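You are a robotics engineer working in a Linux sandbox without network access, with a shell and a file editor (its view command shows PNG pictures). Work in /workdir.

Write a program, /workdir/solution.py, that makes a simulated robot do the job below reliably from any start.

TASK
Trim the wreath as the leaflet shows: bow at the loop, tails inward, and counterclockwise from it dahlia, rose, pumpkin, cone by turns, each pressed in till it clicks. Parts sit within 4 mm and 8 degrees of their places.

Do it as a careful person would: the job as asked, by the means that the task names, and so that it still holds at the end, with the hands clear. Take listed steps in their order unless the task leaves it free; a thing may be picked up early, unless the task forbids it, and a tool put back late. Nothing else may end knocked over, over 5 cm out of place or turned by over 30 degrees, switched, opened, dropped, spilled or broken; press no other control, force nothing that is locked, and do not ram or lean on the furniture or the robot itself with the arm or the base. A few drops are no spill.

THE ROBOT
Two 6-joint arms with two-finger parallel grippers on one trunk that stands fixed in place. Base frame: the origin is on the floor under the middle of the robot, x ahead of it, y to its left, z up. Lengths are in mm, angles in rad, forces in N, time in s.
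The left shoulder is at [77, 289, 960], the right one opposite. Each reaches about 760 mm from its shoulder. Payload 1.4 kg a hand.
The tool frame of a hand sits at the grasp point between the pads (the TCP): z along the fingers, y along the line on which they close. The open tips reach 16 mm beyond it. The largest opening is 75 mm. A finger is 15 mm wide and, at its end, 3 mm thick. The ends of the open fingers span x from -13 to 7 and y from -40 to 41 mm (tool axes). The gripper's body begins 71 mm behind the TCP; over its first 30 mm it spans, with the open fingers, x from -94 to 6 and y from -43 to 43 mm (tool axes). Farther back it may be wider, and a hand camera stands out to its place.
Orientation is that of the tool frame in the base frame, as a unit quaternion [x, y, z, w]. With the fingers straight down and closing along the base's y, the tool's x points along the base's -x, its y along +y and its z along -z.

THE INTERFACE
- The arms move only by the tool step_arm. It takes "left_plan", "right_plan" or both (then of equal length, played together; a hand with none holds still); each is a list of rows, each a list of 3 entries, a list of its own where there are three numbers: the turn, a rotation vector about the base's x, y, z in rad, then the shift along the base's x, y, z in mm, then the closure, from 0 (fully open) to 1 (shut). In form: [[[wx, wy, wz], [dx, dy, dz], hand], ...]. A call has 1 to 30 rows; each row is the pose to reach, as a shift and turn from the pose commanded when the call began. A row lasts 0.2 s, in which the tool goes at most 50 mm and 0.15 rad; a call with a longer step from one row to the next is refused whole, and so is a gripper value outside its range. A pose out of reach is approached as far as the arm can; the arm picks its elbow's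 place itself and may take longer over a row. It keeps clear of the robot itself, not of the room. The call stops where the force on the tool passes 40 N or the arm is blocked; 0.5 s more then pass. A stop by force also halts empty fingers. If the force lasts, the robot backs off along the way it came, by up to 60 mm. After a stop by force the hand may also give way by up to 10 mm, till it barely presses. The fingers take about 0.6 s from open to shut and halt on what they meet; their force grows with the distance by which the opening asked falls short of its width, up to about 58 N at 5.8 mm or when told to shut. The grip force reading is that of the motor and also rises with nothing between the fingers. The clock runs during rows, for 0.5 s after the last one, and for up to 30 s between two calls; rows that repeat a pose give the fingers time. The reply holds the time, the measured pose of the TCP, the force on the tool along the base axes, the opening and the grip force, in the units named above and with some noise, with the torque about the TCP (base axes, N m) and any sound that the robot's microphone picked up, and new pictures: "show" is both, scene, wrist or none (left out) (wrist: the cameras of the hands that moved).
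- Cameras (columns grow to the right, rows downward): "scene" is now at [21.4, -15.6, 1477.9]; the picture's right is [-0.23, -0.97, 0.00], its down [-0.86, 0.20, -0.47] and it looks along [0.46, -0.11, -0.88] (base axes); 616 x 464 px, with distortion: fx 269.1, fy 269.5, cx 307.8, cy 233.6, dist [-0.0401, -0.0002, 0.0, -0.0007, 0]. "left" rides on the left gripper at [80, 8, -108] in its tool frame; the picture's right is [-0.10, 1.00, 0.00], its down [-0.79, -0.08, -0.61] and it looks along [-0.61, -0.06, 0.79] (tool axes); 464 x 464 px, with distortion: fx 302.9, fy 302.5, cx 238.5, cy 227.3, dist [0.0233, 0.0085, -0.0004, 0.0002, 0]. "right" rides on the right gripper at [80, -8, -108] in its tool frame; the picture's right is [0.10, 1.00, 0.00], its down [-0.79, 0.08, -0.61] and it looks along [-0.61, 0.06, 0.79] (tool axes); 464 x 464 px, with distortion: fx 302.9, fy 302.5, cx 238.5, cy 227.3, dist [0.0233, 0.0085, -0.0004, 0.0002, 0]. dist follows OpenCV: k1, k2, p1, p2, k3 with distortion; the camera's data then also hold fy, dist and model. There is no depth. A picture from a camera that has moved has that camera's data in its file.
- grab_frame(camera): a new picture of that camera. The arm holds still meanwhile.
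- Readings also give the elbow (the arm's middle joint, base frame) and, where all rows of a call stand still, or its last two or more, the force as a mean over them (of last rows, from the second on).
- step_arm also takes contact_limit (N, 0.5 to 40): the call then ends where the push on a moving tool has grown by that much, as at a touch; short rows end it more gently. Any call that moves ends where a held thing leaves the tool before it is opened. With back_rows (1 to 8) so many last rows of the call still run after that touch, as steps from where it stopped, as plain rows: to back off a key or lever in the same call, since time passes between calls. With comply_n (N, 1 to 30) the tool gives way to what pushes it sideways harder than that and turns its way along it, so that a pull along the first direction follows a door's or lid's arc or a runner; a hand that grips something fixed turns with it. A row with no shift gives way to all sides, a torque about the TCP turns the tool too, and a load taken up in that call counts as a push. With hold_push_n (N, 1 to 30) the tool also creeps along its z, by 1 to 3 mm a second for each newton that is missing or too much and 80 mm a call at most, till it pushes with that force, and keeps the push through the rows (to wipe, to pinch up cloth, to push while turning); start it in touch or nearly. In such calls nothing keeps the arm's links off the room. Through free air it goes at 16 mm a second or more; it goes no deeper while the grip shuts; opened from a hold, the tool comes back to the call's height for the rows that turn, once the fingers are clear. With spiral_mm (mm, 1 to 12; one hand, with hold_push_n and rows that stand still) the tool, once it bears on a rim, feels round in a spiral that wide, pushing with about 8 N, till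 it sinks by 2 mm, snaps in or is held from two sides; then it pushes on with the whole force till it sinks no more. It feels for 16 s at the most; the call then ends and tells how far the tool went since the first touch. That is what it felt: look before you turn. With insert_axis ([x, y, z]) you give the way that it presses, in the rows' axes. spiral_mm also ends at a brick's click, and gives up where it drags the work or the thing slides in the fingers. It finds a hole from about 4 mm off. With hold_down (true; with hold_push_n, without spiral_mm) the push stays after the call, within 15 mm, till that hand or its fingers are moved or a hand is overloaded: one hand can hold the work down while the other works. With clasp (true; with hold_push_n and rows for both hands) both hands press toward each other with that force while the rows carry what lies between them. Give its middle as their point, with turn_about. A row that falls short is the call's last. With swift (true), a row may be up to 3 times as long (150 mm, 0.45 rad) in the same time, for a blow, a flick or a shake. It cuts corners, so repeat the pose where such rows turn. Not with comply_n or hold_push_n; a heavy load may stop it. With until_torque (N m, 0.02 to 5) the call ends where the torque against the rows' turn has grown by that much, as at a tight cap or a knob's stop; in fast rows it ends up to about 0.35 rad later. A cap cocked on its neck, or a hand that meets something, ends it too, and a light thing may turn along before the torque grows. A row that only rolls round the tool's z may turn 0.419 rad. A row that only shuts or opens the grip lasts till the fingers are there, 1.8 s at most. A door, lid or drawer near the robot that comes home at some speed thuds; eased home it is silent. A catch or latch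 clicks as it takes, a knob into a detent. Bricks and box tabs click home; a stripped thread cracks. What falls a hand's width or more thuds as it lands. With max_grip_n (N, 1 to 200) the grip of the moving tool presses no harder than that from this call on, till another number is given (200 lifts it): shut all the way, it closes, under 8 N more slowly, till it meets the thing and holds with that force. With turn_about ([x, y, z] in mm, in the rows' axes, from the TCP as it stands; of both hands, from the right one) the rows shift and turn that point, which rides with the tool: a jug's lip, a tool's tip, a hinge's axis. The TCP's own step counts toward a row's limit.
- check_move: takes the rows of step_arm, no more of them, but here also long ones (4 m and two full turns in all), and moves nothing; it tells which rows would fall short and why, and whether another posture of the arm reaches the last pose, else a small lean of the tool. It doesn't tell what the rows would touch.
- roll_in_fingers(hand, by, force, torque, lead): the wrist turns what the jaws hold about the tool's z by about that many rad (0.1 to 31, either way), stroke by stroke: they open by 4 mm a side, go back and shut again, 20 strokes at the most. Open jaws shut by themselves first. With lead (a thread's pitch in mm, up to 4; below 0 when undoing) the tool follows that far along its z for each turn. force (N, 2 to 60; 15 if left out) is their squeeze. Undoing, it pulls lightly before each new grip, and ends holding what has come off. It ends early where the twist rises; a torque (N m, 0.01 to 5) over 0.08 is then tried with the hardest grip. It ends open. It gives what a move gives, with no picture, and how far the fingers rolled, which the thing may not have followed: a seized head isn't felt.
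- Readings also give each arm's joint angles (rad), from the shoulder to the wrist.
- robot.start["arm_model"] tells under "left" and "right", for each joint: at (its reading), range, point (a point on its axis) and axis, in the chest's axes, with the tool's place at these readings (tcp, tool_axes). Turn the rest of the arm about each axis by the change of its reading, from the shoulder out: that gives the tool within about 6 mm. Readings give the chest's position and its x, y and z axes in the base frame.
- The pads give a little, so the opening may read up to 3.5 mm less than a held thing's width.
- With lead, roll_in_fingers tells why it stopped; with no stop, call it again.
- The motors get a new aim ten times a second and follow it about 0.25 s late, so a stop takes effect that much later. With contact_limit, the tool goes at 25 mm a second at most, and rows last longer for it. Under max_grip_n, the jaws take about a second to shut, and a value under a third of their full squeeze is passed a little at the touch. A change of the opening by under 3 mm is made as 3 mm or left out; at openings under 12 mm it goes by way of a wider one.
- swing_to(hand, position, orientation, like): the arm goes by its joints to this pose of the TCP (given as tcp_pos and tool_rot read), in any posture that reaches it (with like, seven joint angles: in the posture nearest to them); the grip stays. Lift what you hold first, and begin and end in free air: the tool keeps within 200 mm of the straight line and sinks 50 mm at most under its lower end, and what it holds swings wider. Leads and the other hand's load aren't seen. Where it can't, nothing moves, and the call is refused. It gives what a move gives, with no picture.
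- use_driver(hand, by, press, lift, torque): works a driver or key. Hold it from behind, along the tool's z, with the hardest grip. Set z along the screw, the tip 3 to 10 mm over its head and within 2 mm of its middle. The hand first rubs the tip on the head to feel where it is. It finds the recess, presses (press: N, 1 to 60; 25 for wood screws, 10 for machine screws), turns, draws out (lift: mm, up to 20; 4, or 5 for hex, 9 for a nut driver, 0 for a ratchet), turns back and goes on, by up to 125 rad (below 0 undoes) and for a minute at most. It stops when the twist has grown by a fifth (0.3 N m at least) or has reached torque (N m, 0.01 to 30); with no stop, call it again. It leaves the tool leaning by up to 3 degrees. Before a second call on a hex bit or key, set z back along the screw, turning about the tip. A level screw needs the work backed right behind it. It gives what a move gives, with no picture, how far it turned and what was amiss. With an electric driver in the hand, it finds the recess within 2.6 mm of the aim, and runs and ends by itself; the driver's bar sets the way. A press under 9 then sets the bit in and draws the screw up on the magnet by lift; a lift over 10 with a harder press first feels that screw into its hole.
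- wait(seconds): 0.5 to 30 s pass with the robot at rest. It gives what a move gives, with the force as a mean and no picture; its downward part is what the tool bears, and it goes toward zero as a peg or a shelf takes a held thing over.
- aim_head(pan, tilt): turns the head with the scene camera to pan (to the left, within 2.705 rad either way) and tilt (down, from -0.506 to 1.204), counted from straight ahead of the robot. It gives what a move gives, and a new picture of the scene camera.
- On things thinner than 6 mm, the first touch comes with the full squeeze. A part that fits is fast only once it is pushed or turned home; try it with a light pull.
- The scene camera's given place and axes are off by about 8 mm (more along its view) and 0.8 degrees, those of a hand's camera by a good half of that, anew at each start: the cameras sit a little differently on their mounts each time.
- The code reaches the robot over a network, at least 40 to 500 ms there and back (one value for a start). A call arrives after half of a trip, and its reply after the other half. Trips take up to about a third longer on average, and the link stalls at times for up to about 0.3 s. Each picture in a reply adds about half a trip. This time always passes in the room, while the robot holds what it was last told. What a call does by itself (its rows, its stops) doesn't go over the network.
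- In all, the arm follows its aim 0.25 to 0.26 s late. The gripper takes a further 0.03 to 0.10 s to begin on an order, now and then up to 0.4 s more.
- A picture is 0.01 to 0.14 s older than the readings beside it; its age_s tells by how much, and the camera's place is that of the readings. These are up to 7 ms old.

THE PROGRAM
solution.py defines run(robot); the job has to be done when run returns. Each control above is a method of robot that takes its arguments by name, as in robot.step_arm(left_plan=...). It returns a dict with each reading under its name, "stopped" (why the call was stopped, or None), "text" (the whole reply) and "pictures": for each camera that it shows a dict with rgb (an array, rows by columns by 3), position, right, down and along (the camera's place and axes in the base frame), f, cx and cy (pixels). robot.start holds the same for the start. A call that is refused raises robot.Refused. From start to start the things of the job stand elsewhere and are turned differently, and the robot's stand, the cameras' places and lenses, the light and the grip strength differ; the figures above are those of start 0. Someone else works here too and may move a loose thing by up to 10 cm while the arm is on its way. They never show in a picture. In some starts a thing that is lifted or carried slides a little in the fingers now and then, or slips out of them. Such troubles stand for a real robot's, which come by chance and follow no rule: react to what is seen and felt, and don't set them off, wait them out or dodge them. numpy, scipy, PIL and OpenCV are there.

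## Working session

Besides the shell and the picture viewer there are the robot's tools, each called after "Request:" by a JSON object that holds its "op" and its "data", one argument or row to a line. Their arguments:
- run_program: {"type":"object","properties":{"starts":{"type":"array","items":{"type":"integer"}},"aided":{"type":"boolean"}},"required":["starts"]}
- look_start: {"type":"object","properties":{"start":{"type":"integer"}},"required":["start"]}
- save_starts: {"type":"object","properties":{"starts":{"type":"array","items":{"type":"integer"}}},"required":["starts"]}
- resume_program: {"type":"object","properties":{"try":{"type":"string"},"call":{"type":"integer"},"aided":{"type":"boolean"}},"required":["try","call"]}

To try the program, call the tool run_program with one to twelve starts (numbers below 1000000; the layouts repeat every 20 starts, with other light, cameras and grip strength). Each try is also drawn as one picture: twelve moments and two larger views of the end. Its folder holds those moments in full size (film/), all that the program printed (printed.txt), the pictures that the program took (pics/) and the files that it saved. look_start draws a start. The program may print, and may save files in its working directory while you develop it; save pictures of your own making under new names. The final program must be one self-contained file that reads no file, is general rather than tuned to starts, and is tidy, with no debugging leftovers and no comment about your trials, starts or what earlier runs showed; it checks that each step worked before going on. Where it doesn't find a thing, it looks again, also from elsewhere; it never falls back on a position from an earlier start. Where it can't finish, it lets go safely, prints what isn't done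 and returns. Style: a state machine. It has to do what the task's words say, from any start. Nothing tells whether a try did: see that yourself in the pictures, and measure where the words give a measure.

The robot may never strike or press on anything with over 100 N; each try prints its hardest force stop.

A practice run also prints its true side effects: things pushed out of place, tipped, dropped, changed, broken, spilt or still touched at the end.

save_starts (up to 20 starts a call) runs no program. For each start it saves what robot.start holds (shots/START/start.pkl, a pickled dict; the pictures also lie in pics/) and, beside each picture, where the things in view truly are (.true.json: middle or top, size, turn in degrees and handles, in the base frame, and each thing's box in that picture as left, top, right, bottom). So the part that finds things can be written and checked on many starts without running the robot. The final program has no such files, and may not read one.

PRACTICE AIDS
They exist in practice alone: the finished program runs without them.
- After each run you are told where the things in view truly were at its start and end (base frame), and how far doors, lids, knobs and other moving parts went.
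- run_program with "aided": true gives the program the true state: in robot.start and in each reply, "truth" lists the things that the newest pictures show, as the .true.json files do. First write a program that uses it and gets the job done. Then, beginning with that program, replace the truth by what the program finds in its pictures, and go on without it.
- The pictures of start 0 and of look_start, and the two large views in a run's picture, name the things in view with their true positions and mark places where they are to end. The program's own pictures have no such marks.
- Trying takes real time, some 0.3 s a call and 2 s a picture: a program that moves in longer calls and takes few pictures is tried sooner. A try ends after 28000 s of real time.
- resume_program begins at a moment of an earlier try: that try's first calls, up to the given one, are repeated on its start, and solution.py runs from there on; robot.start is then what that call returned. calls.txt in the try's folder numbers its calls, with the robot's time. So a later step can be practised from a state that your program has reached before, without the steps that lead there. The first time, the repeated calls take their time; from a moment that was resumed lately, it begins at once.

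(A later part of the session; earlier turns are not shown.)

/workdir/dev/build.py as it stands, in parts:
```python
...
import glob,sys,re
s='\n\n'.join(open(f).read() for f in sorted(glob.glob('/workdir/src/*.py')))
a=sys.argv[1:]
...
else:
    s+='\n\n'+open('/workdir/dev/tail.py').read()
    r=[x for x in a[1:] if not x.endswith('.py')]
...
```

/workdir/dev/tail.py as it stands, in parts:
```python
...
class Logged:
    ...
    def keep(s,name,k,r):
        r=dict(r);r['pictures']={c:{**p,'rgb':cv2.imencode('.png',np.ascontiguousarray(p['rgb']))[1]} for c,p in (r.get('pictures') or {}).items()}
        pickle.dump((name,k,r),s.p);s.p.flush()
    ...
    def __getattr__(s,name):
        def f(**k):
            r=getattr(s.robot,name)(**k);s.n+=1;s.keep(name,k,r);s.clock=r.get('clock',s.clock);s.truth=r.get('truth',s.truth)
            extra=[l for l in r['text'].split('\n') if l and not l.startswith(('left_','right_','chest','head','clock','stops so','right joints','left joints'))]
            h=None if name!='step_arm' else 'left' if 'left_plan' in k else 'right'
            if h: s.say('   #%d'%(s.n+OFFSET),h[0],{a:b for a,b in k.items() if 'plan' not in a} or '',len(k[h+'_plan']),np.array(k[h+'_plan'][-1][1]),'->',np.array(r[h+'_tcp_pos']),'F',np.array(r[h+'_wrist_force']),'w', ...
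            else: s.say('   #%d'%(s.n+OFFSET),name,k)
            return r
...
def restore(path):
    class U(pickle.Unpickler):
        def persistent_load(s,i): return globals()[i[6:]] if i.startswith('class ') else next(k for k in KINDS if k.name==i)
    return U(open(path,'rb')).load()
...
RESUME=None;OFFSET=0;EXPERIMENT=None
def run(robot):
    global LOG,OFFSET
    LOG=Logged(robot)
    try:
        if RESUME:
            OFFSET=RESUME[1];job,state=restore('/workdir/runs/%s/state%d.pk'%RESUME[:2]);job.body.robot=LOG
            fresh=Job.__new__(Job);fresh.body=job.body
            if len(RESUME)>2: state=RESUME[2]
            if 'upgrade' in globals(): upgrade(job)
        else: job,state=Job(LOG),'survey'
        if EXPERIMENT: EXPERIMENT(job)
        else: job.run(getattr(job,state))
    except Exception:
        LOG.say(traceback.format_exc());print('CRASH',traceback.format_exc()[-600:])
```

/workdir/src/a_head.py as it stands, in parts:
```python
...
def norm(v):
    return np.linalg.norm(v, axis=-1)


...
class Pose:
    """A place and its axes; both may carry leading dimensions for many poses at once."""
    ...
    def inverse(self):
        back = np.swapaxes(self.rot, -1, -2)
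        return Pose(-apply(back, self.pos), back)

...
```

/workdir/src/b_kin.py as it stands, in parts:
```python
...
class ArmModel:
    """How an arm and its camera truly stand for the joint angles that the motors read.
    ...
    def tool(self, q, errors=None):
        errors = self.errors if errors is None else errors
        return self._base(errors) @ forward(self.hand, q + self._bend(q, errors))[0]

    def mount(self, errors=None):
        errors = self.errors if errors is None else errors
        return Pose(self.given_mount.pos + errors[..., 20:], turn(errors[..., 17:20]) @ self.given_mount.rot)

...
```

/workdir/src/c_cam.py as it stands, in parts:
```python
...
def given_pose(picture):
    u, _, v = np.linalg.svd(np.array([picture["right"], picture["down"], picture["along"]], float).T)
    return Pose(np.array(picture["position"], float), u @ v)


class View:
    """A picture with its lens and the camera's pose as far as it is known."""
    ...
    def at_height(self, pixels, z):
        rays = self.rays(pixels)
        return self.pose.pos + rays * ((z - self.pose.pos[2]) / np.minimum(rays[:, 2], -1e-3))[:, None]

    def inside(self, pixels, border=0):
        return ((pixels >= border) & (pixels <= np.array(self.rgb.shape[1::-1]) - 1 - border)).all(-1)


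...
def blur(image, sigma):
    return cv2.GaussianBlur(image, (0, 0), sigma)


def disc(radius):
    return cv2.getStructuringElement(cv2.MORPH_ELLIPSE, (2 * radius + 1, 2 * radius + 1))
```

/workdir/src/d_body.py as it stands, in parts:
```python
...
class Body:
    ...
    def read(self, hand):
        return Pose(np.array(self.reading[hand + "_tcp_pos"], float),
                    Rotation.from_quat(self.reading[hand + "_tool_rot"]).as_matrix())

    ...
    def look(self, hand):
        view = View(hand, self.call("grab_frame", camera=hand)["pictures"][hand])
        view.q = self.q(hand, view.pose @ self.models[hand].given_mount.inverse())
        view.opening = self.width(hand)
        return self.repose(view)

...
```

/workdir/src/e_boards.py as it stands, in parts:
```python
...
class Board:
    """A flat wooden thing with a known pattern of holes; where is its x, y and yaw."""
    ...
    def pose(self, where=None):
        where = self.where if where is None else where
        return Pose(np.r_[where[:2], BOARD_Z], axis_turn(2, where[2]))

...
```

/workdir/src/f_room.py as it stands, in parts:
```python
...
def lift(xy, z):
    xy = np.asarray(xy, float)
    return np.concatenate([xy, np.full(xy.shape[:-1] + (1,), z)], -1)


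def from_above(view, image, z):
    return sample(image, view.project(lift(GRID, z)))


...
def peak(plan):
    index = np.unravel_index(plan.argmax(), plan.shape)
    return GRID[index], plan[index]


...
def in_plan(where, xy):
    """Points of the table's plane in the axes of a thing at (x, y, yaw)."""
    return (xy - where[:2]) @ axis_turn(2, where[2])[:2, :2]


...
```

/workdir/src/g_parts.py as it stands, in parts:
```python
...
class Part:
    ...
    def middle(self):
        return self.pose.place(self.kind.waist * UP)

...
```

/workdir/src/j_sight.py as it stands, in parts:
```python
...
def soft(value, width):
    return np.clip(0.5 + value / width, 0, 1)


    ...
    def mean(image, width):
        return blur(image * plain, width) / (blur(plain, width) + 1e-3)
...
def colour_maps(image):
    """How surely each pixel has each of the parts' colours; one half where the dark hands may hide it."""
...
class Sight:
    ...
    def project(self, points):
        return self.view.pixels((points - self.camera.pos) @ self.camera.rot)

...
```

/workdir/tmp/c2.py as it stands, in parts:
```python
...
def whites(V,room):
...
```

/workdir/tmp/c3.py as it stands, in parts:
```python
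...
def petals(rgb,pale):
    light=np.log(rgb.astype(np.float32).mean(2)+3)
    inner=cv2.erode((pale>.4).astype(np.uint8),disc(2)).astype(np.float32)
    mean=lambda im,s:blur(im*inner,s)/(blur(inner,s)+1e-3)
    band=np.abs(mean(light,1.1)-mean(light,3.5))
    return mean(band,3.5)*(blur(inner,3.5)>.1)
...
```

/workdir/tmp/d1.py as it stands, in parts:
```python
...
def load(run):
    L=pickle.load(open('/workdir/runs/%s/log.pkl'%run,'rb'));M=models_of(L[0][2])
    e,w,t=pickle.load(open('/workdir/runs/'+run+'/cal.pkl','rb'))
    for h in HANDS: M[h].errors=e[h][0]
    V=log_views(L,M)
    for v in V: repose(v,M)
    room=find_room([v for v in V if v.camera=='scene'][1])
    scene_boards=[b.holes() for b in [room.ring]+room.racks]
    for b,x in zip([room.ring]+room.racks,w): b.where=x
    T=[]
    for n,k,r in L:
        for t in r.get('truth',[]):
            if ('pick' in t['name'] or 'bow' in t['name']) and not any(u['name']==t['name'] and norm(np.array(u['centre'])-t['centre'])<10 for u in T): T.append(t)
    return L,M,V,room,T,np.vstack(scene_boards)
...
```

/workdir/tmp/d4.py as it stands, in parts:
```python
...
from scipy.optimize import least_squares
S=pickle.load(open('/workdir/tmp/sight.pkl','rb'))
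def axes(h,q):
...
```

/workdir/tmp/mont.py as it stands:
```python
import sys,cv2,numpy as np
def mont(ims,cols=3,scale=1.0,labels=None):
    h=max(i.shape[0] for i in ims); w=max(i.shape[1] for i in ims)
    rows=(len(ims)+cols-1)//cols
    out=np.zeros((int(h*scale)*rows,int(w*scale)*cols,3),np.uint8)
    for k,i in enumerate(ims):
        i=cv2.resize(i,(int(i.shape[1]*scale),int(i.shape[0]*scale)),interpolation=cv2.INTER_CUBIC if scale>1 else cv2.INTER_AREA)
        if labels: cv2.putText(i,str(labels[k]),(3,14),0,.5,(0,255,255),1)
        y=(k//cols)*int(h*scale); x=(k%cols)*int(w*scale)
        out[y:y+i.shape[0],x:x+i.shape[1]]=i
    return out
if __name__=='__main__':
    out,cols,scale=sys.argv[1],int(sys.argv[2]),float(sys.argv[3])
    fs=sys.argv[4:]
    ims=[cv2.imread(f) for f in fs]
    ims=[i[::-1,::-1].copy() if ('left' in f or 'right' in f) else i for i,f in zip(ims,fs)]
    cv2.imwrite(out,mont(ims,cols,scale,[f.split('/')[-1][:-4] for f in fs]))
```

```bash
cd /workdir; cat > dev/S.py <<'E'
import sys,glob,pickle,time,os
sys.path.insert(0,'/workdir/tmp')
for _f in sorted(glob.glob('/workdir/src/*.py'))+['/workdir/dev/tail.py']: exec(compile(open(_f).read(),_f,'exec'))
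np.set_printoptions(precision=2,suppress=True,linewidth=170)
from mont import mont
class _Q:
    n=0;clock=0;truth=None
    def say(s,*a): print(*a)
LOG=_Q()
def read_pose(r,h): return Pose(np.array(r[h+'_tcp_pos'],float),Rotation.from_quat(r[h+'_tool_rot']).as_matrix())
def models_of(start): return {h:ArmModel(h,read_pose(start,h).inverse()@given_pose(start['pictures'][h])) for h in HANDS}
def true_ring(start):
    t=[t for t in start['truth'] if 'ring' in t['name']][0];a=rad(t['yaw']+90)
    return Board(RING_HOLES,np.array([t['centre'][0]-21*np.cos(a),t['centre'][1]-21*np.sin(a),a]))
def read_log(run,want=None):
    "list of (name,args,reply); pictures decoded for the calls in want (all if None). Index = call number less the resume offset"
    L=[];f=open('/workdir/runs/%s/log.pk'%run,'rb')
    while True:
        try: n,k,r=pickle.load(f)
        except Exception: return L
        if want is None or len(L) in want:
            for p in r['pictures'].values(): p['rgb']=cv2.imdecode(p['rgb'],1)
        else: r['pictures']={}
        L.append((n,k,r))
def offset_of(run):
    import re;m=re.search(r"^RESUME=\('[^']*', (\d+)",open('/workdir/runs/%s/solution.py'%run).read(),re.M);return int(m.group(1)) if m else 0
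def state_of(run,call=None):
    cs=sorted(int(f.split('state')[-1][:-3]) for f in glob.glob('/workdir/runs/%s/state*.pk'%run))
    c=cs[0] if call is None else max(x for x in cs if x<=call)
    return restore('/workdir/runs/%s/state%d.pk'%(run,c))[0]
def log_views(L,models):
    play={h:0. for h in HANDS};prev=L[0][2];out=[]
    for i,(n,k,r) in enumerate(L):
        r={**prev,'pictures':{},**r}
        for h in HANDS:
            dq=inverse(h,read_pose(r,h))[0]-inverse(h,read_pose(prev,h))[0];play[h]=np.clip(play[h]+dq,-ArmModel.BASE_PLAY,ArmModel.BASE_PLAY)
        prev=r
        for c,p in r.get('pictures',{}).items():
            if n=='grab_frame' and c!=k['camera']:continue
            v=View(c,p);v.call=i;v.r=r;v.qs={h:inverse(h,read_pose(r,h))-np.eye(6)[0]*play[h] for h in HANDS}
            if c in HANDS:
                v.q=inverse(c,v.pose@models[c].given_mount.inverse());v.q[0]-=play[c];v.opening=r[c+'_width']
            out.append(v)
    return out
def repose(v,models):
    if v.camera in HANDS: m=models[v.camera];v.tool=m.tool(v.q);v.pose=v.tool@m.mount()
def up(v): return (v.rgb[::-1,::-1,::-1] if v.camera!='scene' else v.rgb[...,::-1]).copy()
def true_things(L):
    T=[]
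    for n,k,r in L:
        for t in r.get('truth') or []:
            if ('pick' in t['name'] or 'bow' in t['name']) and not any(u['name']==t['name'] and norm(np.array(u['centre'])-t['centre'])<10 for u in T): T.append(t)
    return T
E
cat > tmp/show.py <<'E'
import sys;sys.path.insert(0,'/workdir/dev')
from S import *
o=offset_of(sys.argv[1]);cs=[int(c)-o for c in sys.argv[4:]];L=read_log(sys.argv[1],cs);cols=int(sys.argv[2]);sc=float(sys.argv[3]);ims=[];lab=[]
for c in cs:
    for cam,p in L[c][2]['pictures'].items():
        if L[c][0]=='grab_frame' and cam!=L[c][1]['camera']: continue
        im=up(View(cam,p));ims.append((255*np.clip(im/215,0,1)**.8).astype(np.uint8));lab.append('%d %s'%(c+o,cam[0]))
cv2.imwrite('/workdir/tmp/m.png',mont(ims,cols,sc,lab))
E
for s in 0 1 2 3 4 5 6 7 8 9; do echo $s $(grep -E "^holes|^fingertips|Error" runs/016_start$s/dev.txt | awk '{printf "%s ",$2}') $(grep "== choose" runs/016_start$s/dev.txt); done
cat > tmp/g2.py <<'E'
import sys;sys.path.insert(0,'/workdir/dev')
from S import *
ims=[]
for s in range(10):
    j=state_of('016_start%d'%s);L=read_log('016_start%d'%s,[]);T=true_things(L);r=j.room
    print(s,len(T),'ring err',(r.ring.where-true_ring(L[0][2]).where)*[1,1,57],'block',r.block,'leaf',r.leaflet,r.wall,r.front,j.whites['scene'],j.scene.pose.gap(given_pose(read_log('016_start%d'%s,[3])[3][2]['pictures']['scene'])))
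    top=from_above(j.scene,j.scene.rgb,770)[::-1,::-1,::-1][60:420,90:700];ims.append(np.ascontiguousarray(top))
cv2.imwrite('tmp/m.png',mont(ims,3,.85,list(map(str,range(10)))))
E
python3 tmp/g2.py
```

```text
0 15 7 8 5 7 11 15 7 8 True 17 12 14 10 11 16 11 9 13 True == choose #41 t 87.10 cpu 14
1 17 7 13 10 9 11 16 11 11 True 16 14 9 13 13 9 10 True == choose #44 t 95.90 cpu 14
2 18 11 8 15 12 8 7 8 8 True 15 13 12 12 10 11 15 13 14 True == choose #41 t 83.30 cpu 15
3 11 10 6 8 13 5 11 6 9 True 18 13 13 15 15 17 14 11 12 True == choose #41 t 84.80 cpu 15
4 16 12 11 8 15 12 8 8 8 True 15 6 6 13 10 7 12 8 7 True == choose #41 t 75.20 cpu 14
5 10 7 4 4 10 5 11 4 10 True 16 11 12 15 10 14 15 13 13 True == choose #41 t 81.30 cpu 15
6 16 8 12 11 5 6 12 6 10 True 16 14 11 9 11 10 11 11 8 True == choose #41 t 85.80 cpu 15
7 14 13 5 6 8 10 12 8 7 True 16 15 12 12 14 14 13 11 10 True == choose #41 t 82.60 cpu 14
8 14 0 11 13 12 12 18 13 13 True 12 7 14 11 7 11 5 9 12 True == choose #43 t 92.20 cpu 15
9 18 12 5 13 10 14 10 10 True 16 13 12 10 12 8 9 12 8 True == choose #41 t 86.10 cpu 14
0 15 ring err [-3.42  5.56 -0.19] block [ 428. -480.    0.] leaf [661.5  -54.     0.07] -582.0 192.0 [128. 126. 120.] (np.float64(16.22227003080549), np.float64(0.018221860436133917))
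1 17 ring err [ 0.8  -3.19  0.04] block [ 484. -392.    0.] leaf [731.5   67.    -0.07] -498.0 246.0 [161. 159. 153.] (np.float64(3.7870550790147974), np.float64(0.002949974908326978))
2 17 ring err [-7.1  -6.8   0.19] block [ 424. -398.    0.] leaf [676.5  -14.     0.07] -500.0 188.0 [151. 158. 164.] (np.float64(7.138116985161609), np.float64(0.008497473956823511))
3 17 ring err [ 4.25  4.31 -0.08] block [ 438. -384.    0.] leaf [710.    34.     0.17] -486.0 194.0 [147. 146. 143.] (np.float64(3.9517290466469874), np.float64(0.0053973496236001985))
4 17 ring err [ 8.05 -7.75  0.6 ] block [ 496. -448.    0.] leaf [764.  -1.   0.] -554.0 252.0 [157. 147. 138.] (np.float64(11.70906489896016), np.float64(0.010379702962942931))
5 17 ring err [ -2.58 -11.29  -0.69] block [ 478. -402.    0.] leaf [752.   -35.5    0.17] -508.0 244.0 [146. 143. 140.] (np.float64(3.540927854266925), np.float64(0.0171214904927727))
6 15 ring err [-6.99  1.93  0.24] block [ 428. -436.    0.] leaf [684.   -74.    -0.14] -538.0 180.0 [147. 142. 136.] (np.float64(4.095370431089441), np.float64(0.006029358675300898))
7 16 ring err [ 1.68 -5.33  0.35] block [ 538. -346.    0.] leaf [784.  135.    0.1] -452.0 298.0 [139. 134. 131.] (np.float64(3.3795486297506256), np.float64(0.005103108507334404))
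8 15 ring err [-3.59  5.5  -0.23] block [ 480. -480.    0.] leaf [748.   -32.     0.21] -580.0 244.0 [140. 143. 147.] (np.float64(11.465820569866139), np.float64(0.009154432189850384))
9 17 ring err [10.49  1.28 -0.49] block [ 540. -440.    0.] leaf [ 782. -108.    0.] -540.0 196.0 [129. 128. 119.] (np.float64(9.004872960392696), np.float64(0.009955028950714833))
```

View /workdir/tmp/m.png

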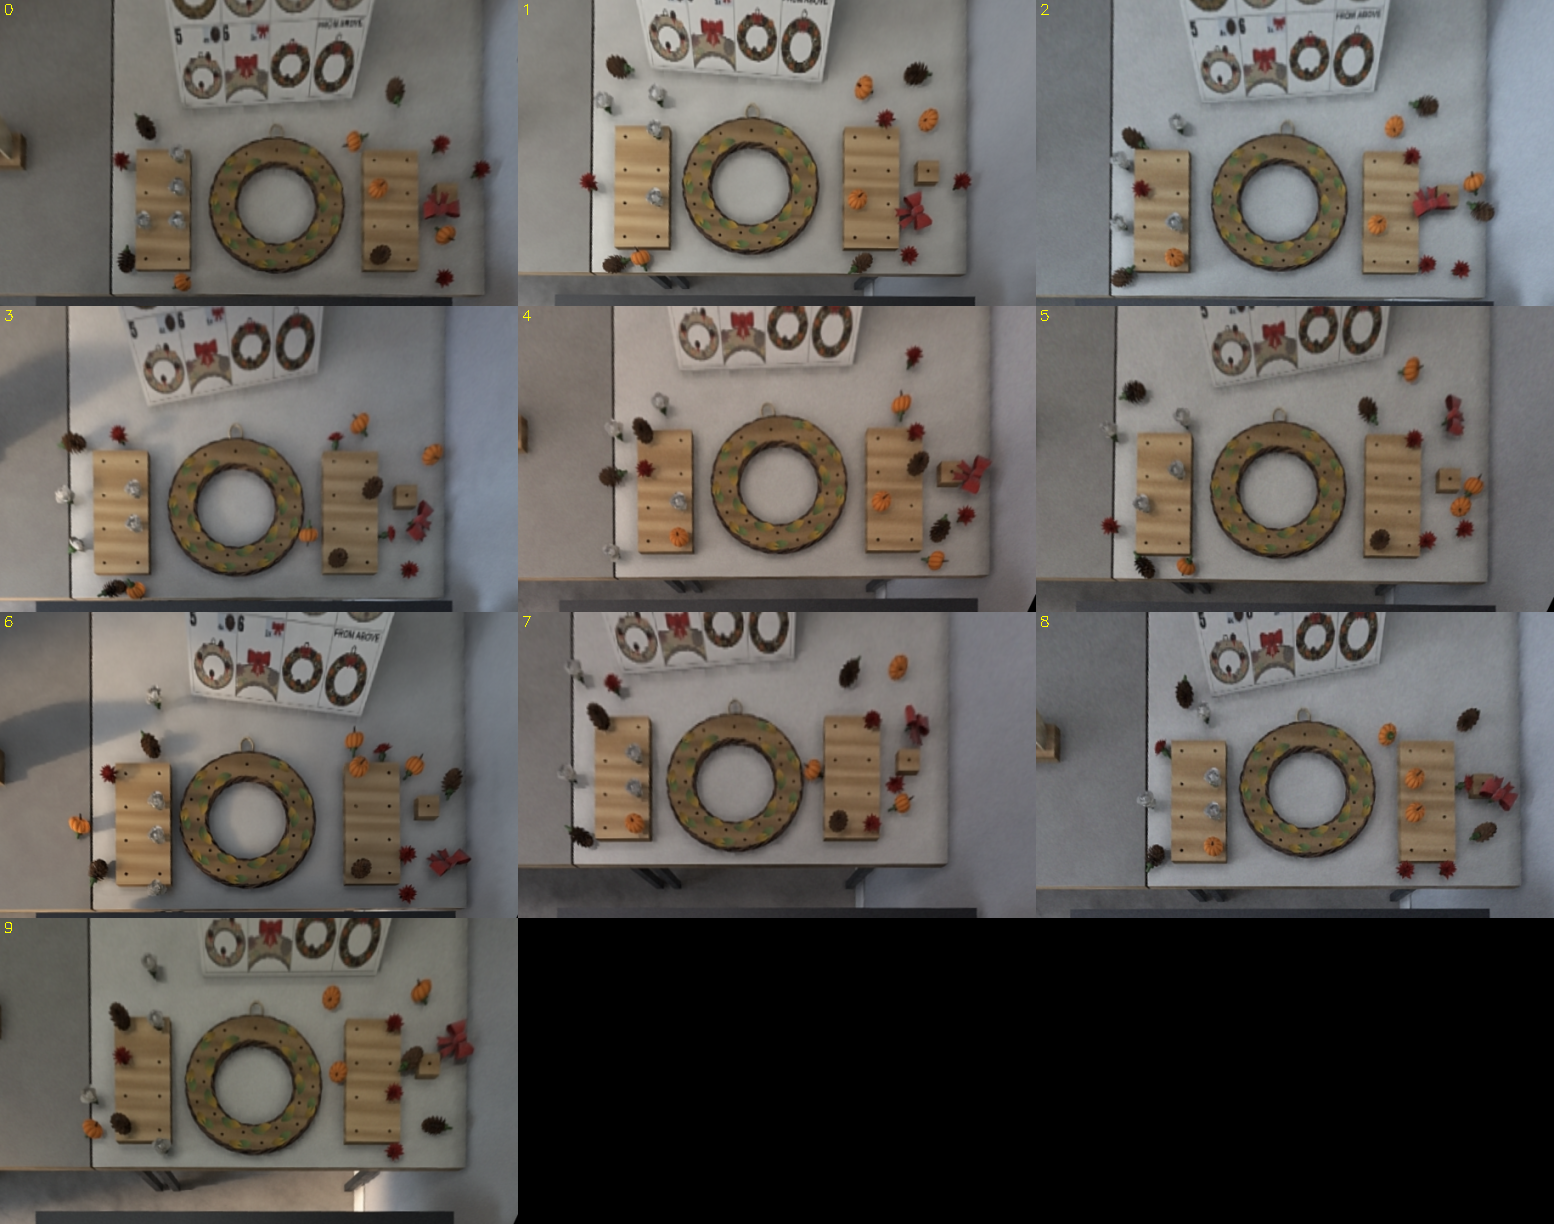

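```bash
cd /workdir; cat > src/k_spot.py <<'E'
# ---------------------------------------------------------------- spotting parts from afar

SPOT_Z = 770.0


@dataclass(eq=False)
class Spot:
    """Where a part seems to be, and how much the place looks like it."""
    kind: Kind
    place: np.ndarray
    score: float


def disc_mean(plan, radius):
    kernel = disc(int(radius / CELL)).astype(np.float32)
    return cv2.filter2D(plan.astype(np.float32), -1, kernel / kernel.sum())


def kind_plans(view, white):
    """For each kind, a plan of the table that is high where the picture has a blob like it."""
    top = from_above(view, view.rgb, SPOT_Z).astype(np.float32) / np.float32(white)
    maps = {name: np.clip(2 * sure - 1, 0, 1) for name, sure in colour_maps(top).items()}
    light = np.log(top + 0.05)
    plain = soft(0.075 - np.ptp(top, axis=2) / (top.sum(2) + 0.06), 0.04) * soft(top[..., 1] - 0.3, 0.1)
    odd = np.abs(light - ndimage.median_filter(light, (51, 1, 1))).max(2)
    maps["pale"] = plain * soft(odd - 0.1, 0.14)
    plans = {kind: disc_mean(maps[kind.colour], 16) - 0.8 * np.maximum(
        disc_mean(maps[kind.colour], 44) - 0.25, 0) for kind in KINDS if kind.round}
    plans[BOW] = np.minimum(3 * disc_mean(maps["red"] * soft(top[..., 2] / (top[..., 0] + 0.02) - 0.33, 0.12), 44), 1.5)
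    return plans


def spot_parts(view, white, room, known=()):
    """Blobs that look like parts, apart from the known ones."""
    plans = kind_plans(view, white)
    rays = lift(GRID, SPOT_Z) - view.pose.pos
    free = (GRID[..., 0] > room.front - 10) & (GRID[..., 1] > room.wall) & (GRID[..., 1] < room.left)
    free &= view.inside(view.project(lift(GRID, SPOT_Z)), 4)
    for back in (0.0, 0.05, 0.1, 0.2, 0.3):
        x, y = np.moveaxis(in_plan(room.leaflet, GRID - back * rays[..., :2]), -1, 0)
        free &= (np.abs(y) > LEAFLET_WIDTH / 2 + 8) | (x < 8 - back * rays[..., 2] * LEAFLET_RISE[0] / LEAFLET_RISE[2])
    for part in known:
        free &= norm(GRID - view.at_height(view.project(part.middle[None]), SPOT_Z)[0, :2]) > 30
    spots = []
    for kind in (BOW, PUMPKIN, DAHLIA, CONE, ROSE):
        plan = plans[kind] * free
        for count in range(7 if kind.round else 1):
            place, score = peak(plan)
            if score < 0.2:
                break
            spots.append(Spot(kind, lift(place, SPOT_Z), score))
            plan = plan * (norm(GRID - place) > 34)
            free &= (norm(GRID - place) > (26 if kind.round else 44)) | (score < 0.45)
    return spots
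E
cat > tmp/g3.py <<'E'
import sys;sys.path.insert(0,'/workdir/dev')
from S import *
ims=[]
for s in range(10):
    j=state_of('016_start%d'%s);L=read_log('016_start%d'%s,[]);T=true_things(L);r=j.room;d=(r.ring.where-true_ring(L[0][2]).where)[:2]
    t0=time.time();sp=spot_parts(j.scene,j.whites['scene'],r);out=''
    for k in KINDS:
        out+=' | '+k.name[:3]
        for x in sp:
            if x.kind is k:
                e=min([norm(np.array(t['centre'][:2])+d-x.place[:2]) for t in T if k.name in t['name']]+[999]);out+=' %d'%(100*x.score)+('/%d'%e if e<30 else '?')
    print(s,'%.1f'%(time.time()-t0),out)
    top=from_above(j.scene,j.scene.rgb,770)[...,::-1].copy()
    for x in sp: cv2.circle(top,(int((x.place[1]-GRID_Y[0])/2),int((x.place[0]-GRID_X[0])/2)),14 if x.kind.round else 24,{'red':(0,0,255),'pale':(255,255,255),'orange':(0,200,255),'brown':(255,0,255)}[x.kind.colour])
    ims.append(np.ascontiguousarray(top[::-1,::-1][60:420,90:700]))
cv2.imwrite('tmp/m.png',mont(ims,3,.85,list(map(str,range(10)))))
E
python3 tmp/g3.py
```

```text
0 2.9  | dah 99/3 97/2 95/1 88/2 45? 44? 39? | ros 97/5 96/5 94/7 92? 89? 84? 76? | pum 99/3 98/14 97/4 90/13 21? | con 100/9 99/23 98/14 53? 32? 30? 29? | bow 150?
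1 3.4  | dah 99/3 99/2 97/3 96/4 85? 35? 29? | ros 99/8 88? 86? 83? 80/8 79? 76? | pum 100/18 99/4 98/5 97/13 25/15 25? | con 98/21 95/3 94/8 86/12 43? 41? 35? | bow 150/21
2 3.4  | dah 99/2 98/5 94/7 89/7 41? 35? 33? | ros 99/8 92? 89/15 87? 84? 83? 81? | pum 100/2 100/4 100/16 99/13 | con 97/17 95/2 87/11 73/8 33? 31? 25? | bow 150/21
3 2.4  | dah 98/3 94/7 51/5 50/4 45? 43? | ros 95/6 93? 93? 92/9 92? 89? 88? | pum 99/10 97/12 92/7 90/9 | con 100/7 99/14 95/21 94/18 39? 35? 29? | bow 133/8
4 2.2  | dah 99/6 96/13 94/10 85/4 85? 35? 23? | ros 99/5 95? 89? 89? 85/3 80? 78/23 | pum 100/3 98/5 97/5 97/3 25? 21? | con 99/17 98/11 97/12 97/16 42? 39? 36? | bow 150/17
5 2.3  | dah 99/2 98/0 98/5 96/8 45? 45? | ros 99/11 97/12 89? 89? 89? 83/16 82? | pum 100/14 100/7 95/19 87/4 24/16 | con 100/7 100/23 99/6 93/17 42? 39? 34? | bow 121/9
6 2.2  | dah 100/4 98/4 84/3 55/8 55? 43? 25? | ros 96/5 92/6 91? 87? 86? 85? 83? | pum 100/2 100/6 99/11 97/9 | con 100? 97/16 95/15 80/19 41? 36? 35/18 | bow 141?
7 2.2  | dah 99/18 96/7 95/12 93/5 36? 35? | ros 98/8 93/9 91? 85? 81? 81/7 81? | pum 100/1 99/9 98/6 95/3 21? | con 100/7 98/15 96/5 94/11 71? 41? 39? | bow 121?
8 3.1  | dah 99/3 99/5 62? 53/7 52/5 39? 33? | ros 97/7 97/7 90? 86? 85? 83? 82? | pum 100/2 98/4 97/2 72/4 32? 29? 21? | con 99? 99/19 98/11 68/5 40? 34? 32? | bow 150?
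9 2.8  | dah 99/3 95/10 94/7 87/10 84? 57? 37? | ros 92/15 88? 81? 79/15 78? 78/9 78? | pum 100/16 100/12 99/11 98/13 26/18 25/20 | con 100/15 99/2 95/13 84/10 58? 46? 44? | bow 150?
```

View /workdir/tmp/m.png

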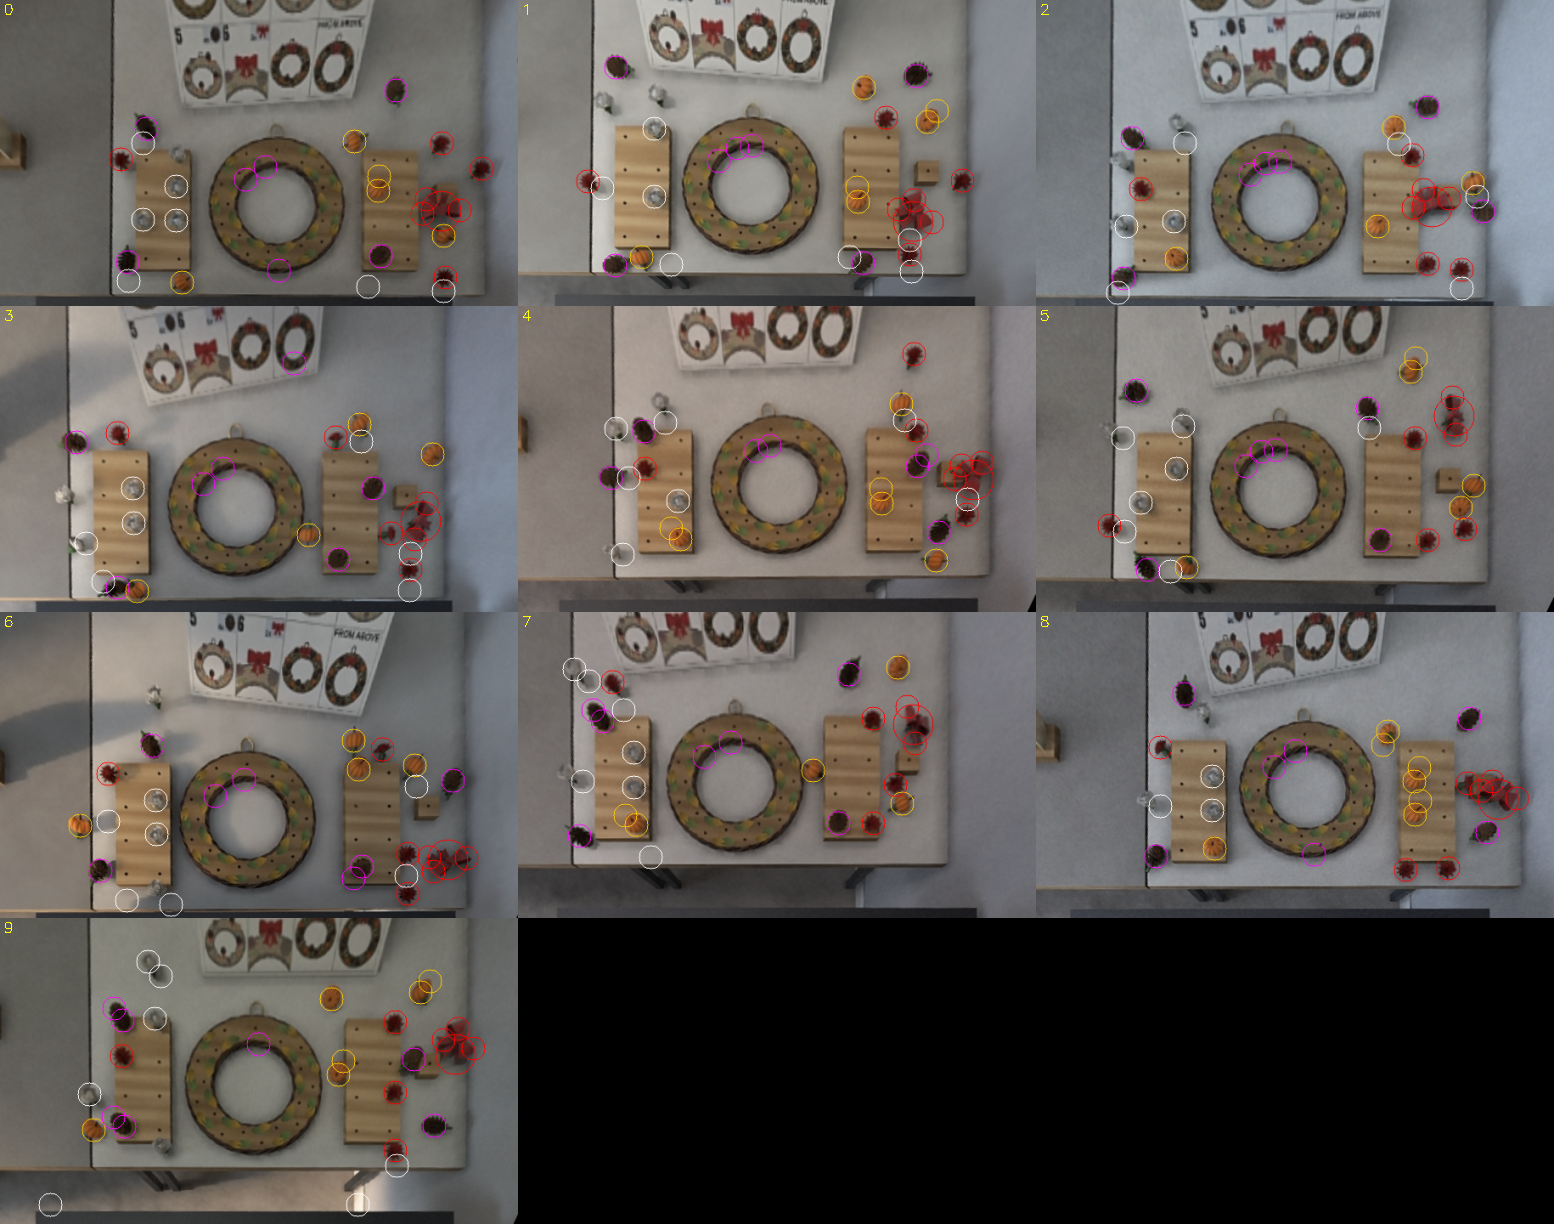

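```bash
cd /workdir; cat > tmp/g4.py <<'E'
import sys;sys.path.insert(0,'/workdir/dev')
from S import *
ims=[]
for s in range(10):
    j=state_of('016_start%d'%s);L=read_log('016_start%d'%s,[]);T=true_things(L);r=j.room;d=(r.ring.where-true_ring(L[0][2]).where)[:2]
    for t in T:
        if 'rose' in t['name']:
            p=j.scene.project(np.array(t['centre'])+np.r_[d,8]).astype(int);c=j.scene.rgb[p[1]-16:p[1]+16,p[0]-16:p[0]+16]
            ims.append(cv2.resize((c/j.whites['scene']*190).clip(0,255).astype(np.uint8)[...,::-1].copy(),None,fx=4,fy=4,interpolation=cv2.INTER_NEAREST))
cv2.imwrite('tmp/m.png',mont(ims,10,1,['']*len(ims)))
E
python3 tmp/g4.py
```

```text
(no output)
```

View /workdir/tmp/m.png

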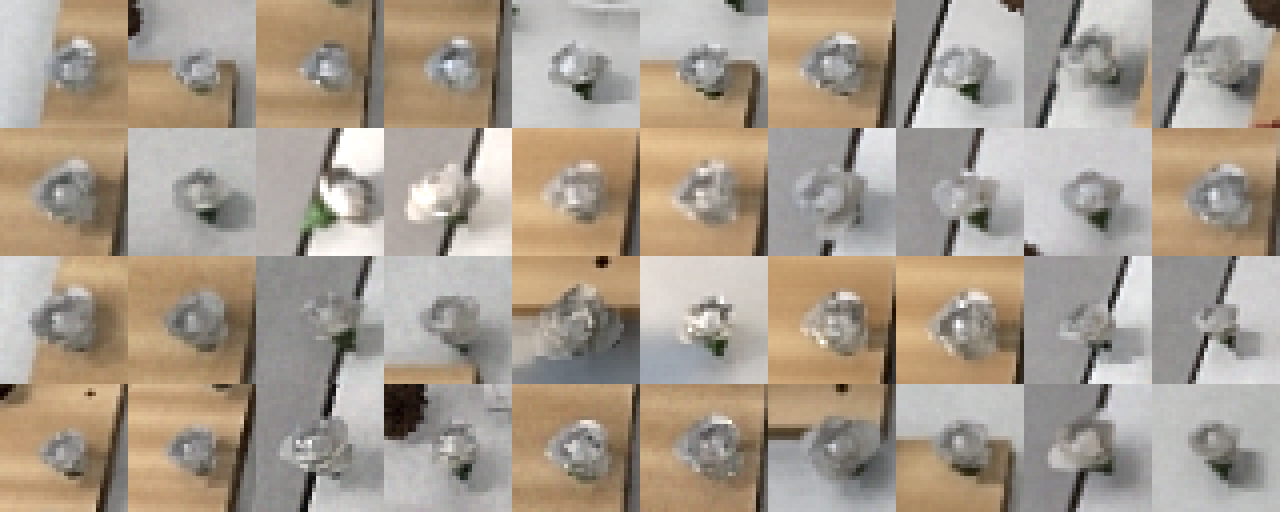

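```bash
cd /workdir; python3 - <<'E'
s=open('src/k_spot.py').read()
a=s.index('def kind_plans');b=s.index('def spot_parts')
s=s[:a]+'''def speckle(image):
    """How much the brightness of plain grey pixels varies in every direction, as among a rose's petals."""
    smooth = blur(image, 0.5)
    plain = (np.ptp(smooth, axis=2) < 0.085 * (smooth.sum(2) + 0.06)) & (smooth[..., 1] > 0.33)
    plain = cv2.erode(plain.astype(np.float32), np.ones((3, 3), np.uint8))
    slopes = [np.tanh(slope / 0.12) * plain for slope in np.gradient(np.log(smooth.mean(2) + 0.05))]
    xx, xy, yy = (blur(a * b, 2.6) for a, b in itertools.combinations_with_replacement(slopes, 2))
    return np.sqrt(np.maximum((xx + yy) / 2 - np.hypot((xx - yy) / 2, xy), 0))


def kind_plans(view, white):
    """For each kind, a plan of the table that nears 1 where the picture has a blob like it."""
    image = view.rgb.astype(np.float32) / np.float32(white)
    top = from_above(view, image, SPOT_Z)
    maps = {name: np.clip(2 * sure - 1, 0, 1) for name, sure in colour_maps(top).items()}
    plans = {kind: disc_mean(maps[kind.colour], 16) - 0.8 * np.maximum(disc_mean(maps[kind.colour], 44) - 0.25, 0)
             for kind in (DAHLIA, PUMPKIN, CONE)}
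    plans[ROSE] = 3 * from_above(view, speckle(image), SPOT_Z)
    plans[BOW] = 2 * disc_mean(maps["red"] * soft(top[..., 2] / (top[..., 0] + 0.02) - 0.33, 0.12), 44)
    return plans


'''+s[b:]
s=s.replace('''        for count in range(7 if kind.round else 1):
            place, score = peak(plan)
            if score < 0.2:
                break
            spots.append(Spot(kind, lift(place, SPOT_Z), score))
            plan = plan * (norm(GRID - place) > 34)
            free &= (norm(GRID - place) > (26 if kind.round else 44)) | (score < 0.45)
''','''        tops = np.argwhere((plan > 0.2) & (plan == cv2.dilate(plan, disc(10))))
        for index in sorted(map(tuple, tops), key=lambda index: -plan[index])[:7 if kind.round else 2]:
            if free[index] and (kind is not DAHLIA or plans[BOW][index] < 0.35):
                spots.append(Spot(kind, lift(GRID[index], SPOT_Z), plan[index]))
                free &= (norm(GRID - GRID[index]) > 26) | (plan[index] < 0.45)
''').replace("plan = plans[kind] * free","plan = plans[kind].astype(np.float32) * free")
open('src/k_spot.py','w').write(s)
E
python3 tmp/g3.py
```

```text
0 1.5  | dah 99/3 97/2 95/1 88/2 | ros 159/9 153/4 133? 131/11 127? 123? 120? | pum 99/3 | con 100/9 99/23 98/14 | bow 102?
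1 0.9  | dah 99/2 99/3 97/3 96/4 | ros 152/11 151/11 151/11 135? 134? 132/14 130? | pum 100/18 99/4 | con 98/21 | bow 118/7
2 1.6  | dah 99/2 98/5 94/7 89/7 | ros 158/15 153/9 143/8 142/21 125/12 125? 124? | pum 100/2 | con 97/17 95/2 87/11 72/8 33? 31? 23? | bow 104/15
3 1.3  | dah 98/3 94/7 51/5 50/4 | ros 180/16 163? 162/15 146/9 135/6 126? 121? | pum 99/10 97/12 92/7 90/9 | con 100/7 | bow 89/8
4 1.2  | dah 99/6 97/11 94/10 85/4 | ros 155/23 146/9 142? 137/10 136/17 128? 127/17 | pum 100/3 | con 99/17 98/11 97/12 97/16 43? 32? | bow 114/12
5 1.3  | dah 99/2 98/0 98/5 96/8 | ros 158/11 145/10 134/11 126? 125? 125? 120? | pum 100/14 | con 100/7 100/23 99/6 93/15 41? 40? 31? | bow 81/9
6 1.3  | dah 100/4 98/4 84/3 55/8 | ros 186/13 172/6 168/5 136/10 132? 128? 109? | pum 100/2 | con 100? 97/17 95/15 80/19 41? 36? | bow 94?
7 1.3  | dah 99/18 96/7 95/12 94/5 | ros 155/6 127/8 125? 123? 123? 120? 119? | pum 100/1 | con 100/7 98/15 96/5 94/11 | bow 80?
8 1.6  | dah 99/3 99/4 53/7 52/5 | ros 157/10 149/9 149/13 143/13 140? 136? 119? | pum 100/2 | con 99? 99/19 98/11 68/5 39? 34? 32? | bow 113?
9 1.3  | dah 99/3 95/10 94/7 88/8 | ros 159/16 152/16 148/12 147? 145/4 144? 139? | pum 100/16 | con 100/15 99/2 | bow 141/7
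```

```bash
cd /workdir; python3 - <<'E'
s=open('src/k_spot.py').read()
s=s.replace("plan = plans[kind].astype(np.float32) * free","plan = blur(plans[kind].astype(np.float32), 1.5) * free").replace("[:7 if kind.round else 2]","")
s=s.replace('''    slopes = [np.tanh(slope / 0.12) * plain for slope in np.gradient(np.log(smooth.mean(2) + 0.05))]
''','''    light = np.log(smooth.mean(2) + 0.05)
    slopes = [np.tanh(slope / 0.08) * plain for slope in np.gradient(light - cv2.medianBlur(light, 5))]
''')
open('src/k_spot.py','w').write(s)
s=open('tmp/g3.py').read()
s=s.replace("for x in sp:\n            if x.kind is k:","for x in [x for x in sp if x.kind is k][:6]:\n            if 1:").replace("for x in sp: cv2","for x in [x for x in sp if x.kind is ROSE][:6]: cv2")
open('tmp/g3.py','w').write(s)
E
python3 tmp/g3.py
```

```text
0 3.0  | dah 91/1 88/2 87/1 80/2 | ros 161/9 159/2 145? 141/5 139? 136? | pum 98/3 93/11 89/4 84/13 | con 98/10 94/21 93/14 50? 30? 29? | bow 100?
1 2.7  | dah 93/3 93/2 89/3 87/4 | ros 166/15 159/12 151/13 150? 147/9 128? | pum 98/4 96/14 93/13 91/3 | con 97/20 89/6 89/8 83/11 41? 39? | bow 116/7
2 3.7  | dah 93/3 91/3 84/6 80/7 | ros 163/10 156/15 146/23 144/4 140? 129? | pum 99/3 98/5 95/12 93/10 | con 91/17 89/2 82/11 68/8 32? 30? | bow 103/13 22?
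3 3.9  | dah 91/1 85/7 49/5 47/4 | ros 183/12 173/9 150/5 149? 142/9 109? | pum 93/10 91/11 86/7 85/9 | con 98/8 97/11 89/19 87/18 38? 34? | bow 88/10
4 3.6  | dah 92/6 87/11 85/10 77/4 | ros 161/23 155/6 147? 131/2 131/17 121? | pum 99/1 98/8 91/5 91/3 | con 96/14 94/17 94/11 92/14 41? 31? | bow 112/12
5 3.6  | dah 92/2 90/0 89/5 86/8 | ros 157/12 155? 152/11 138/9 133? 133? | pum 97/12 95/7 90/15 82/4 | con 97/7 96/23 94/6 88/15 40? 38? | bow 80/9
6 2.2  | dah 94/2 91/2 77/3 52/8 | ros 186/7 182/13 175/3 160/7 138? 114? | pum 98/4 95/11 94/6 89/8 | con 96/10 95? 89/15 78/23 39? 34? | bow 93?
7 2.7  | dah 94/18 86/12 85/7 85/5 | ros 145/25 143? 132/8 129/11 124? 124? | pum 99/6 94/9 92/6 89/3 | con 97/10 94/12 91/12 90/16 40? 38? | bow 80?
8 5.0  | dah 94/3 92/2 49/5 49/5 | ros 174/9 169/9 164/13 161/7 160? 134? | pum 99/4 98/7 97/5 68/6 | con 96? 95/19 94/12 65/5 38? 33? | bow 112?
9 3.5  | dah 92/3 85/10 83/7 79/10 | ros 157? 150/17 148/16 143/3 143/18 138? | pum 98/10 97/8 95/8 93/12 | con 97/10 97/17 92/17 81/10 44? 40? | bow 137/7
```

```bash
cd /workdir; cat > tmp/g5.py <<'E'
import sys;sys.path.insert(0,'/workdir/dev')
from S import *
ims=[]
for s in (0,7,9):
    j=state_of('016_start%d'%s);im=j.scene.rgb.astype(np.float32)/np.float32(j.whites['scene'])
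    ims+=[(im[140:340,130:480,::-1]*190).clip(0,255).astype(np.uint8),cv2.cvtColor((speckle(im)[140:340,130:480]*450).clip(0,255).astype(np.uint8),cv2.COLOR_GRAY2BGR)]
cv2.imwrite('tmp/m.png',mont(ims,2,1.8,['']*len(ims)))
E
python3 tmp/g5.py
```

```text
(no output)
```

View /workdir/tmp/m.png

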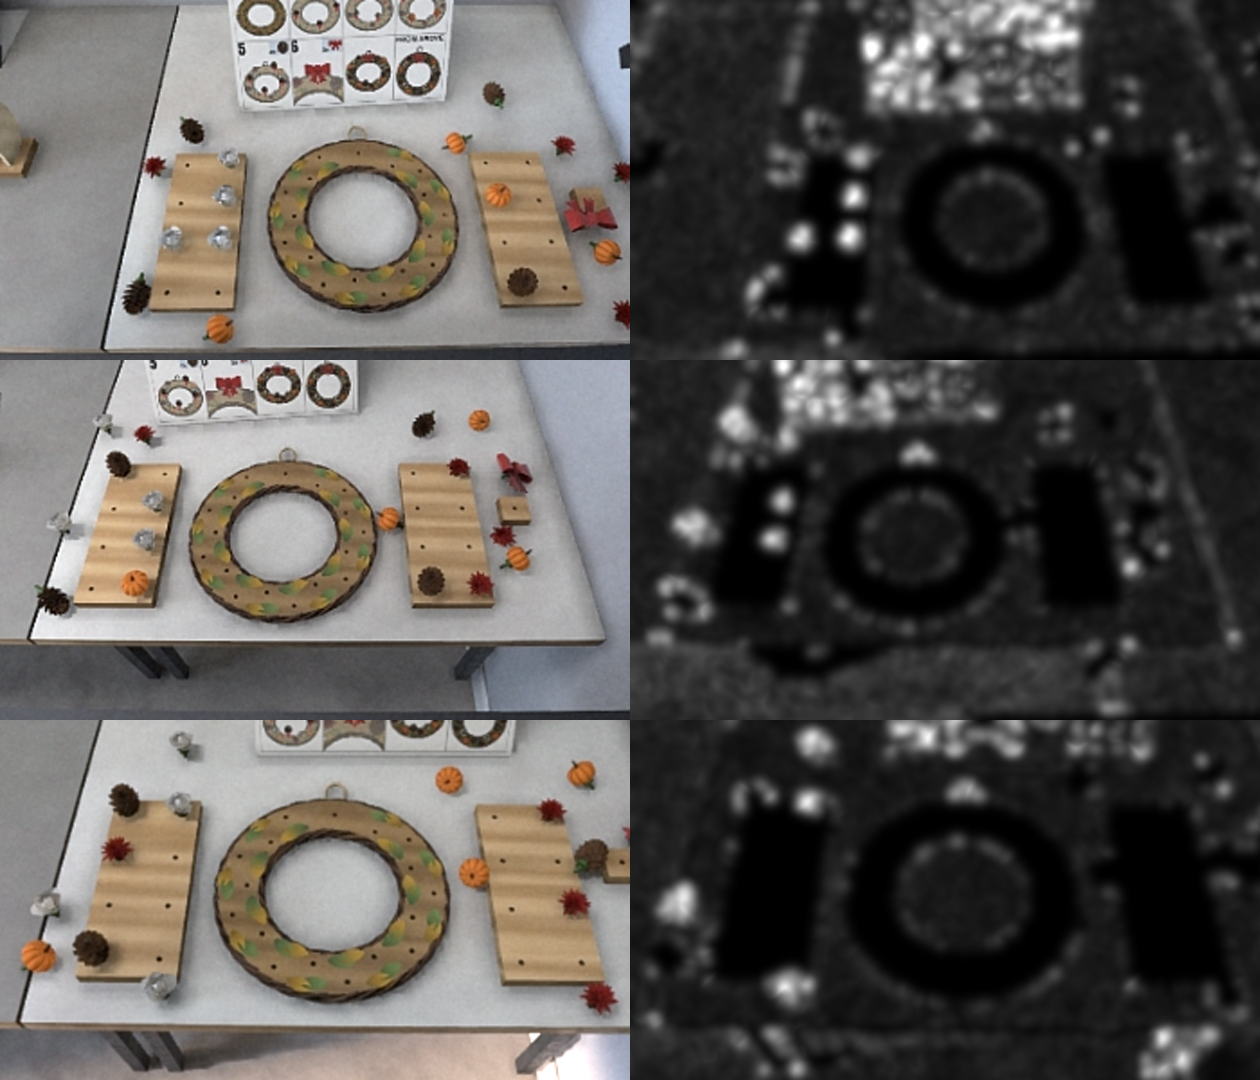

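```bash
cd /workdir; python3 - <<'E'
s=open('src/k_spot.py').read()
s=s.replace("    plans[ROSE] = 3 * from_above(view, speckle(image), SPOT_Z)\n","""    coloured = disc_mean(np.maximum.reduce([maps[kind.colour] for kind in plans]), 34)
    plans[ROSE] = 2.4 * disc_mean(from_above(view, speckle(image), SPOT_Z), 14) - 0.2 - np.maximum(coloured - 0.1, 0)
""")
s=s.replace("(x < 8 - back","(x < -6 - back").replace("LEAFLET_WIDTH / 2 + 8","LEAFLET_WIDTH / 2 + 14")
s=s.replace("""    for part in known:
        free &= norm(GRID - view.at_height(view.project(part.middle[None]), SPOT_Z)[0, :2]) > 30
""","""    for place in view.at_height(view.project([room.ring.pose().place(LOOP), *(part.middle for part in known)]), SPOT_Z):
        free &= norm(GRID - place[:2]) > 28
""").replace("SPOT_Z = 770.0\n","SPOT_Z = 770.0\nLOOP = np.array([186.0, 0.0, -10.0])\n").replace("plan > 0.2","plan > 0.3")
s=s.replace("        for index in sorted(map(tuple, tops), key=lambda index: -plan[index]):\n","        for index in sorted(map(tuple, tops), key=lambda index: -plan[index]):\n")
open('src/k_spot.py','w').write(s)
E
python3 tmp/g3.py
```

```text
0 2.3  | dah 91/1 88/2 87/1 80/2 | ros 86/9 82/4 78? 75/7 69? 66? | pum 98/3 93/11 89/4 84/13 | con 98/10 94/21 93/14 50? 30? | bow 100?
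1 1.6  | dah 93/3 93/2 89/3 87/4 | ros 93/14 88/10 86/5 83/9 65? 64? | pum 98/4 96/14 93/13 91/3 | con 97/20 89/6 89/8 83/11 41? 39? | bow 116/7
2 1.3  | dah 93/3 91/3 84/6 80/7 | ros 94/11 81/8 81/5 80/20 56? 55? | pum 99/3 98/5 95/12 93/10 | con 91/17 89/2 82/11 68/8 32? 30? | bow 103/13
3 1.3  | dah 91/1 85/7 49/5 47/4 | ros 99/14 86/0 85/9 67/8 63? 53? | pum 93/10 91/11 86/7 85/9 | con 98/8 97/11 89/19 87/18 38? 34? | bow 88/10
4 1.8  | dah 92/6 87/11 85/10 77/4 | ros 83/19 77/5 74/2 68/5 62? 60? | pum 99/1 98/8 91/5 91/3 | con 96/14 94/17 94/11 92/14 41? 31? | bow 112/12
5 1.5  | dah 92/2 90/0 89/5 86/8 | ros 82/14 81/9 73? 70/11 68? 67/11 | pum 97/12 95/7 90/15 82/4 | con 97/7 96/23 94/6 88/15 40? 38? | bow 80/9
6 2.1  | dah 94/2 91/2 77/3 52/8 | ros 109/8 95/6 92/1 79/7 72? 62? | pum 98/4 95/11 94/6 89/8 | con 96/10 95? 89/15 78/23 39? 34? | bow 93?
7 1.7  | dah 94/18 86/12 85/7 85/5 | ros 90/19 79/3 70? 69? 66? 64/9 | pum 99/6 94/9 92/6 89/3 | con 97/10 94/12 91/12 90/16 40? 38? | bow 80?
8 1.4  | dah 94/3 92/2 49/5 49/5 | ros 96/7 92/7 92/7 88/9 72? 71? | pum 99/4 98/7 97/5 68/6 | con 96? 95/19 94/12 65/5 38? 33? | bow 112?
9 1.3  | dah 92/3 85/10 83/7 79/10 | ros 84/12 80/14 79? 78/16 68/2 57? | pum 98/10 97/8 95/8 93/12 | con 97/10 97/17 92/17 81/10 44? 40? | bow 137/7
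```

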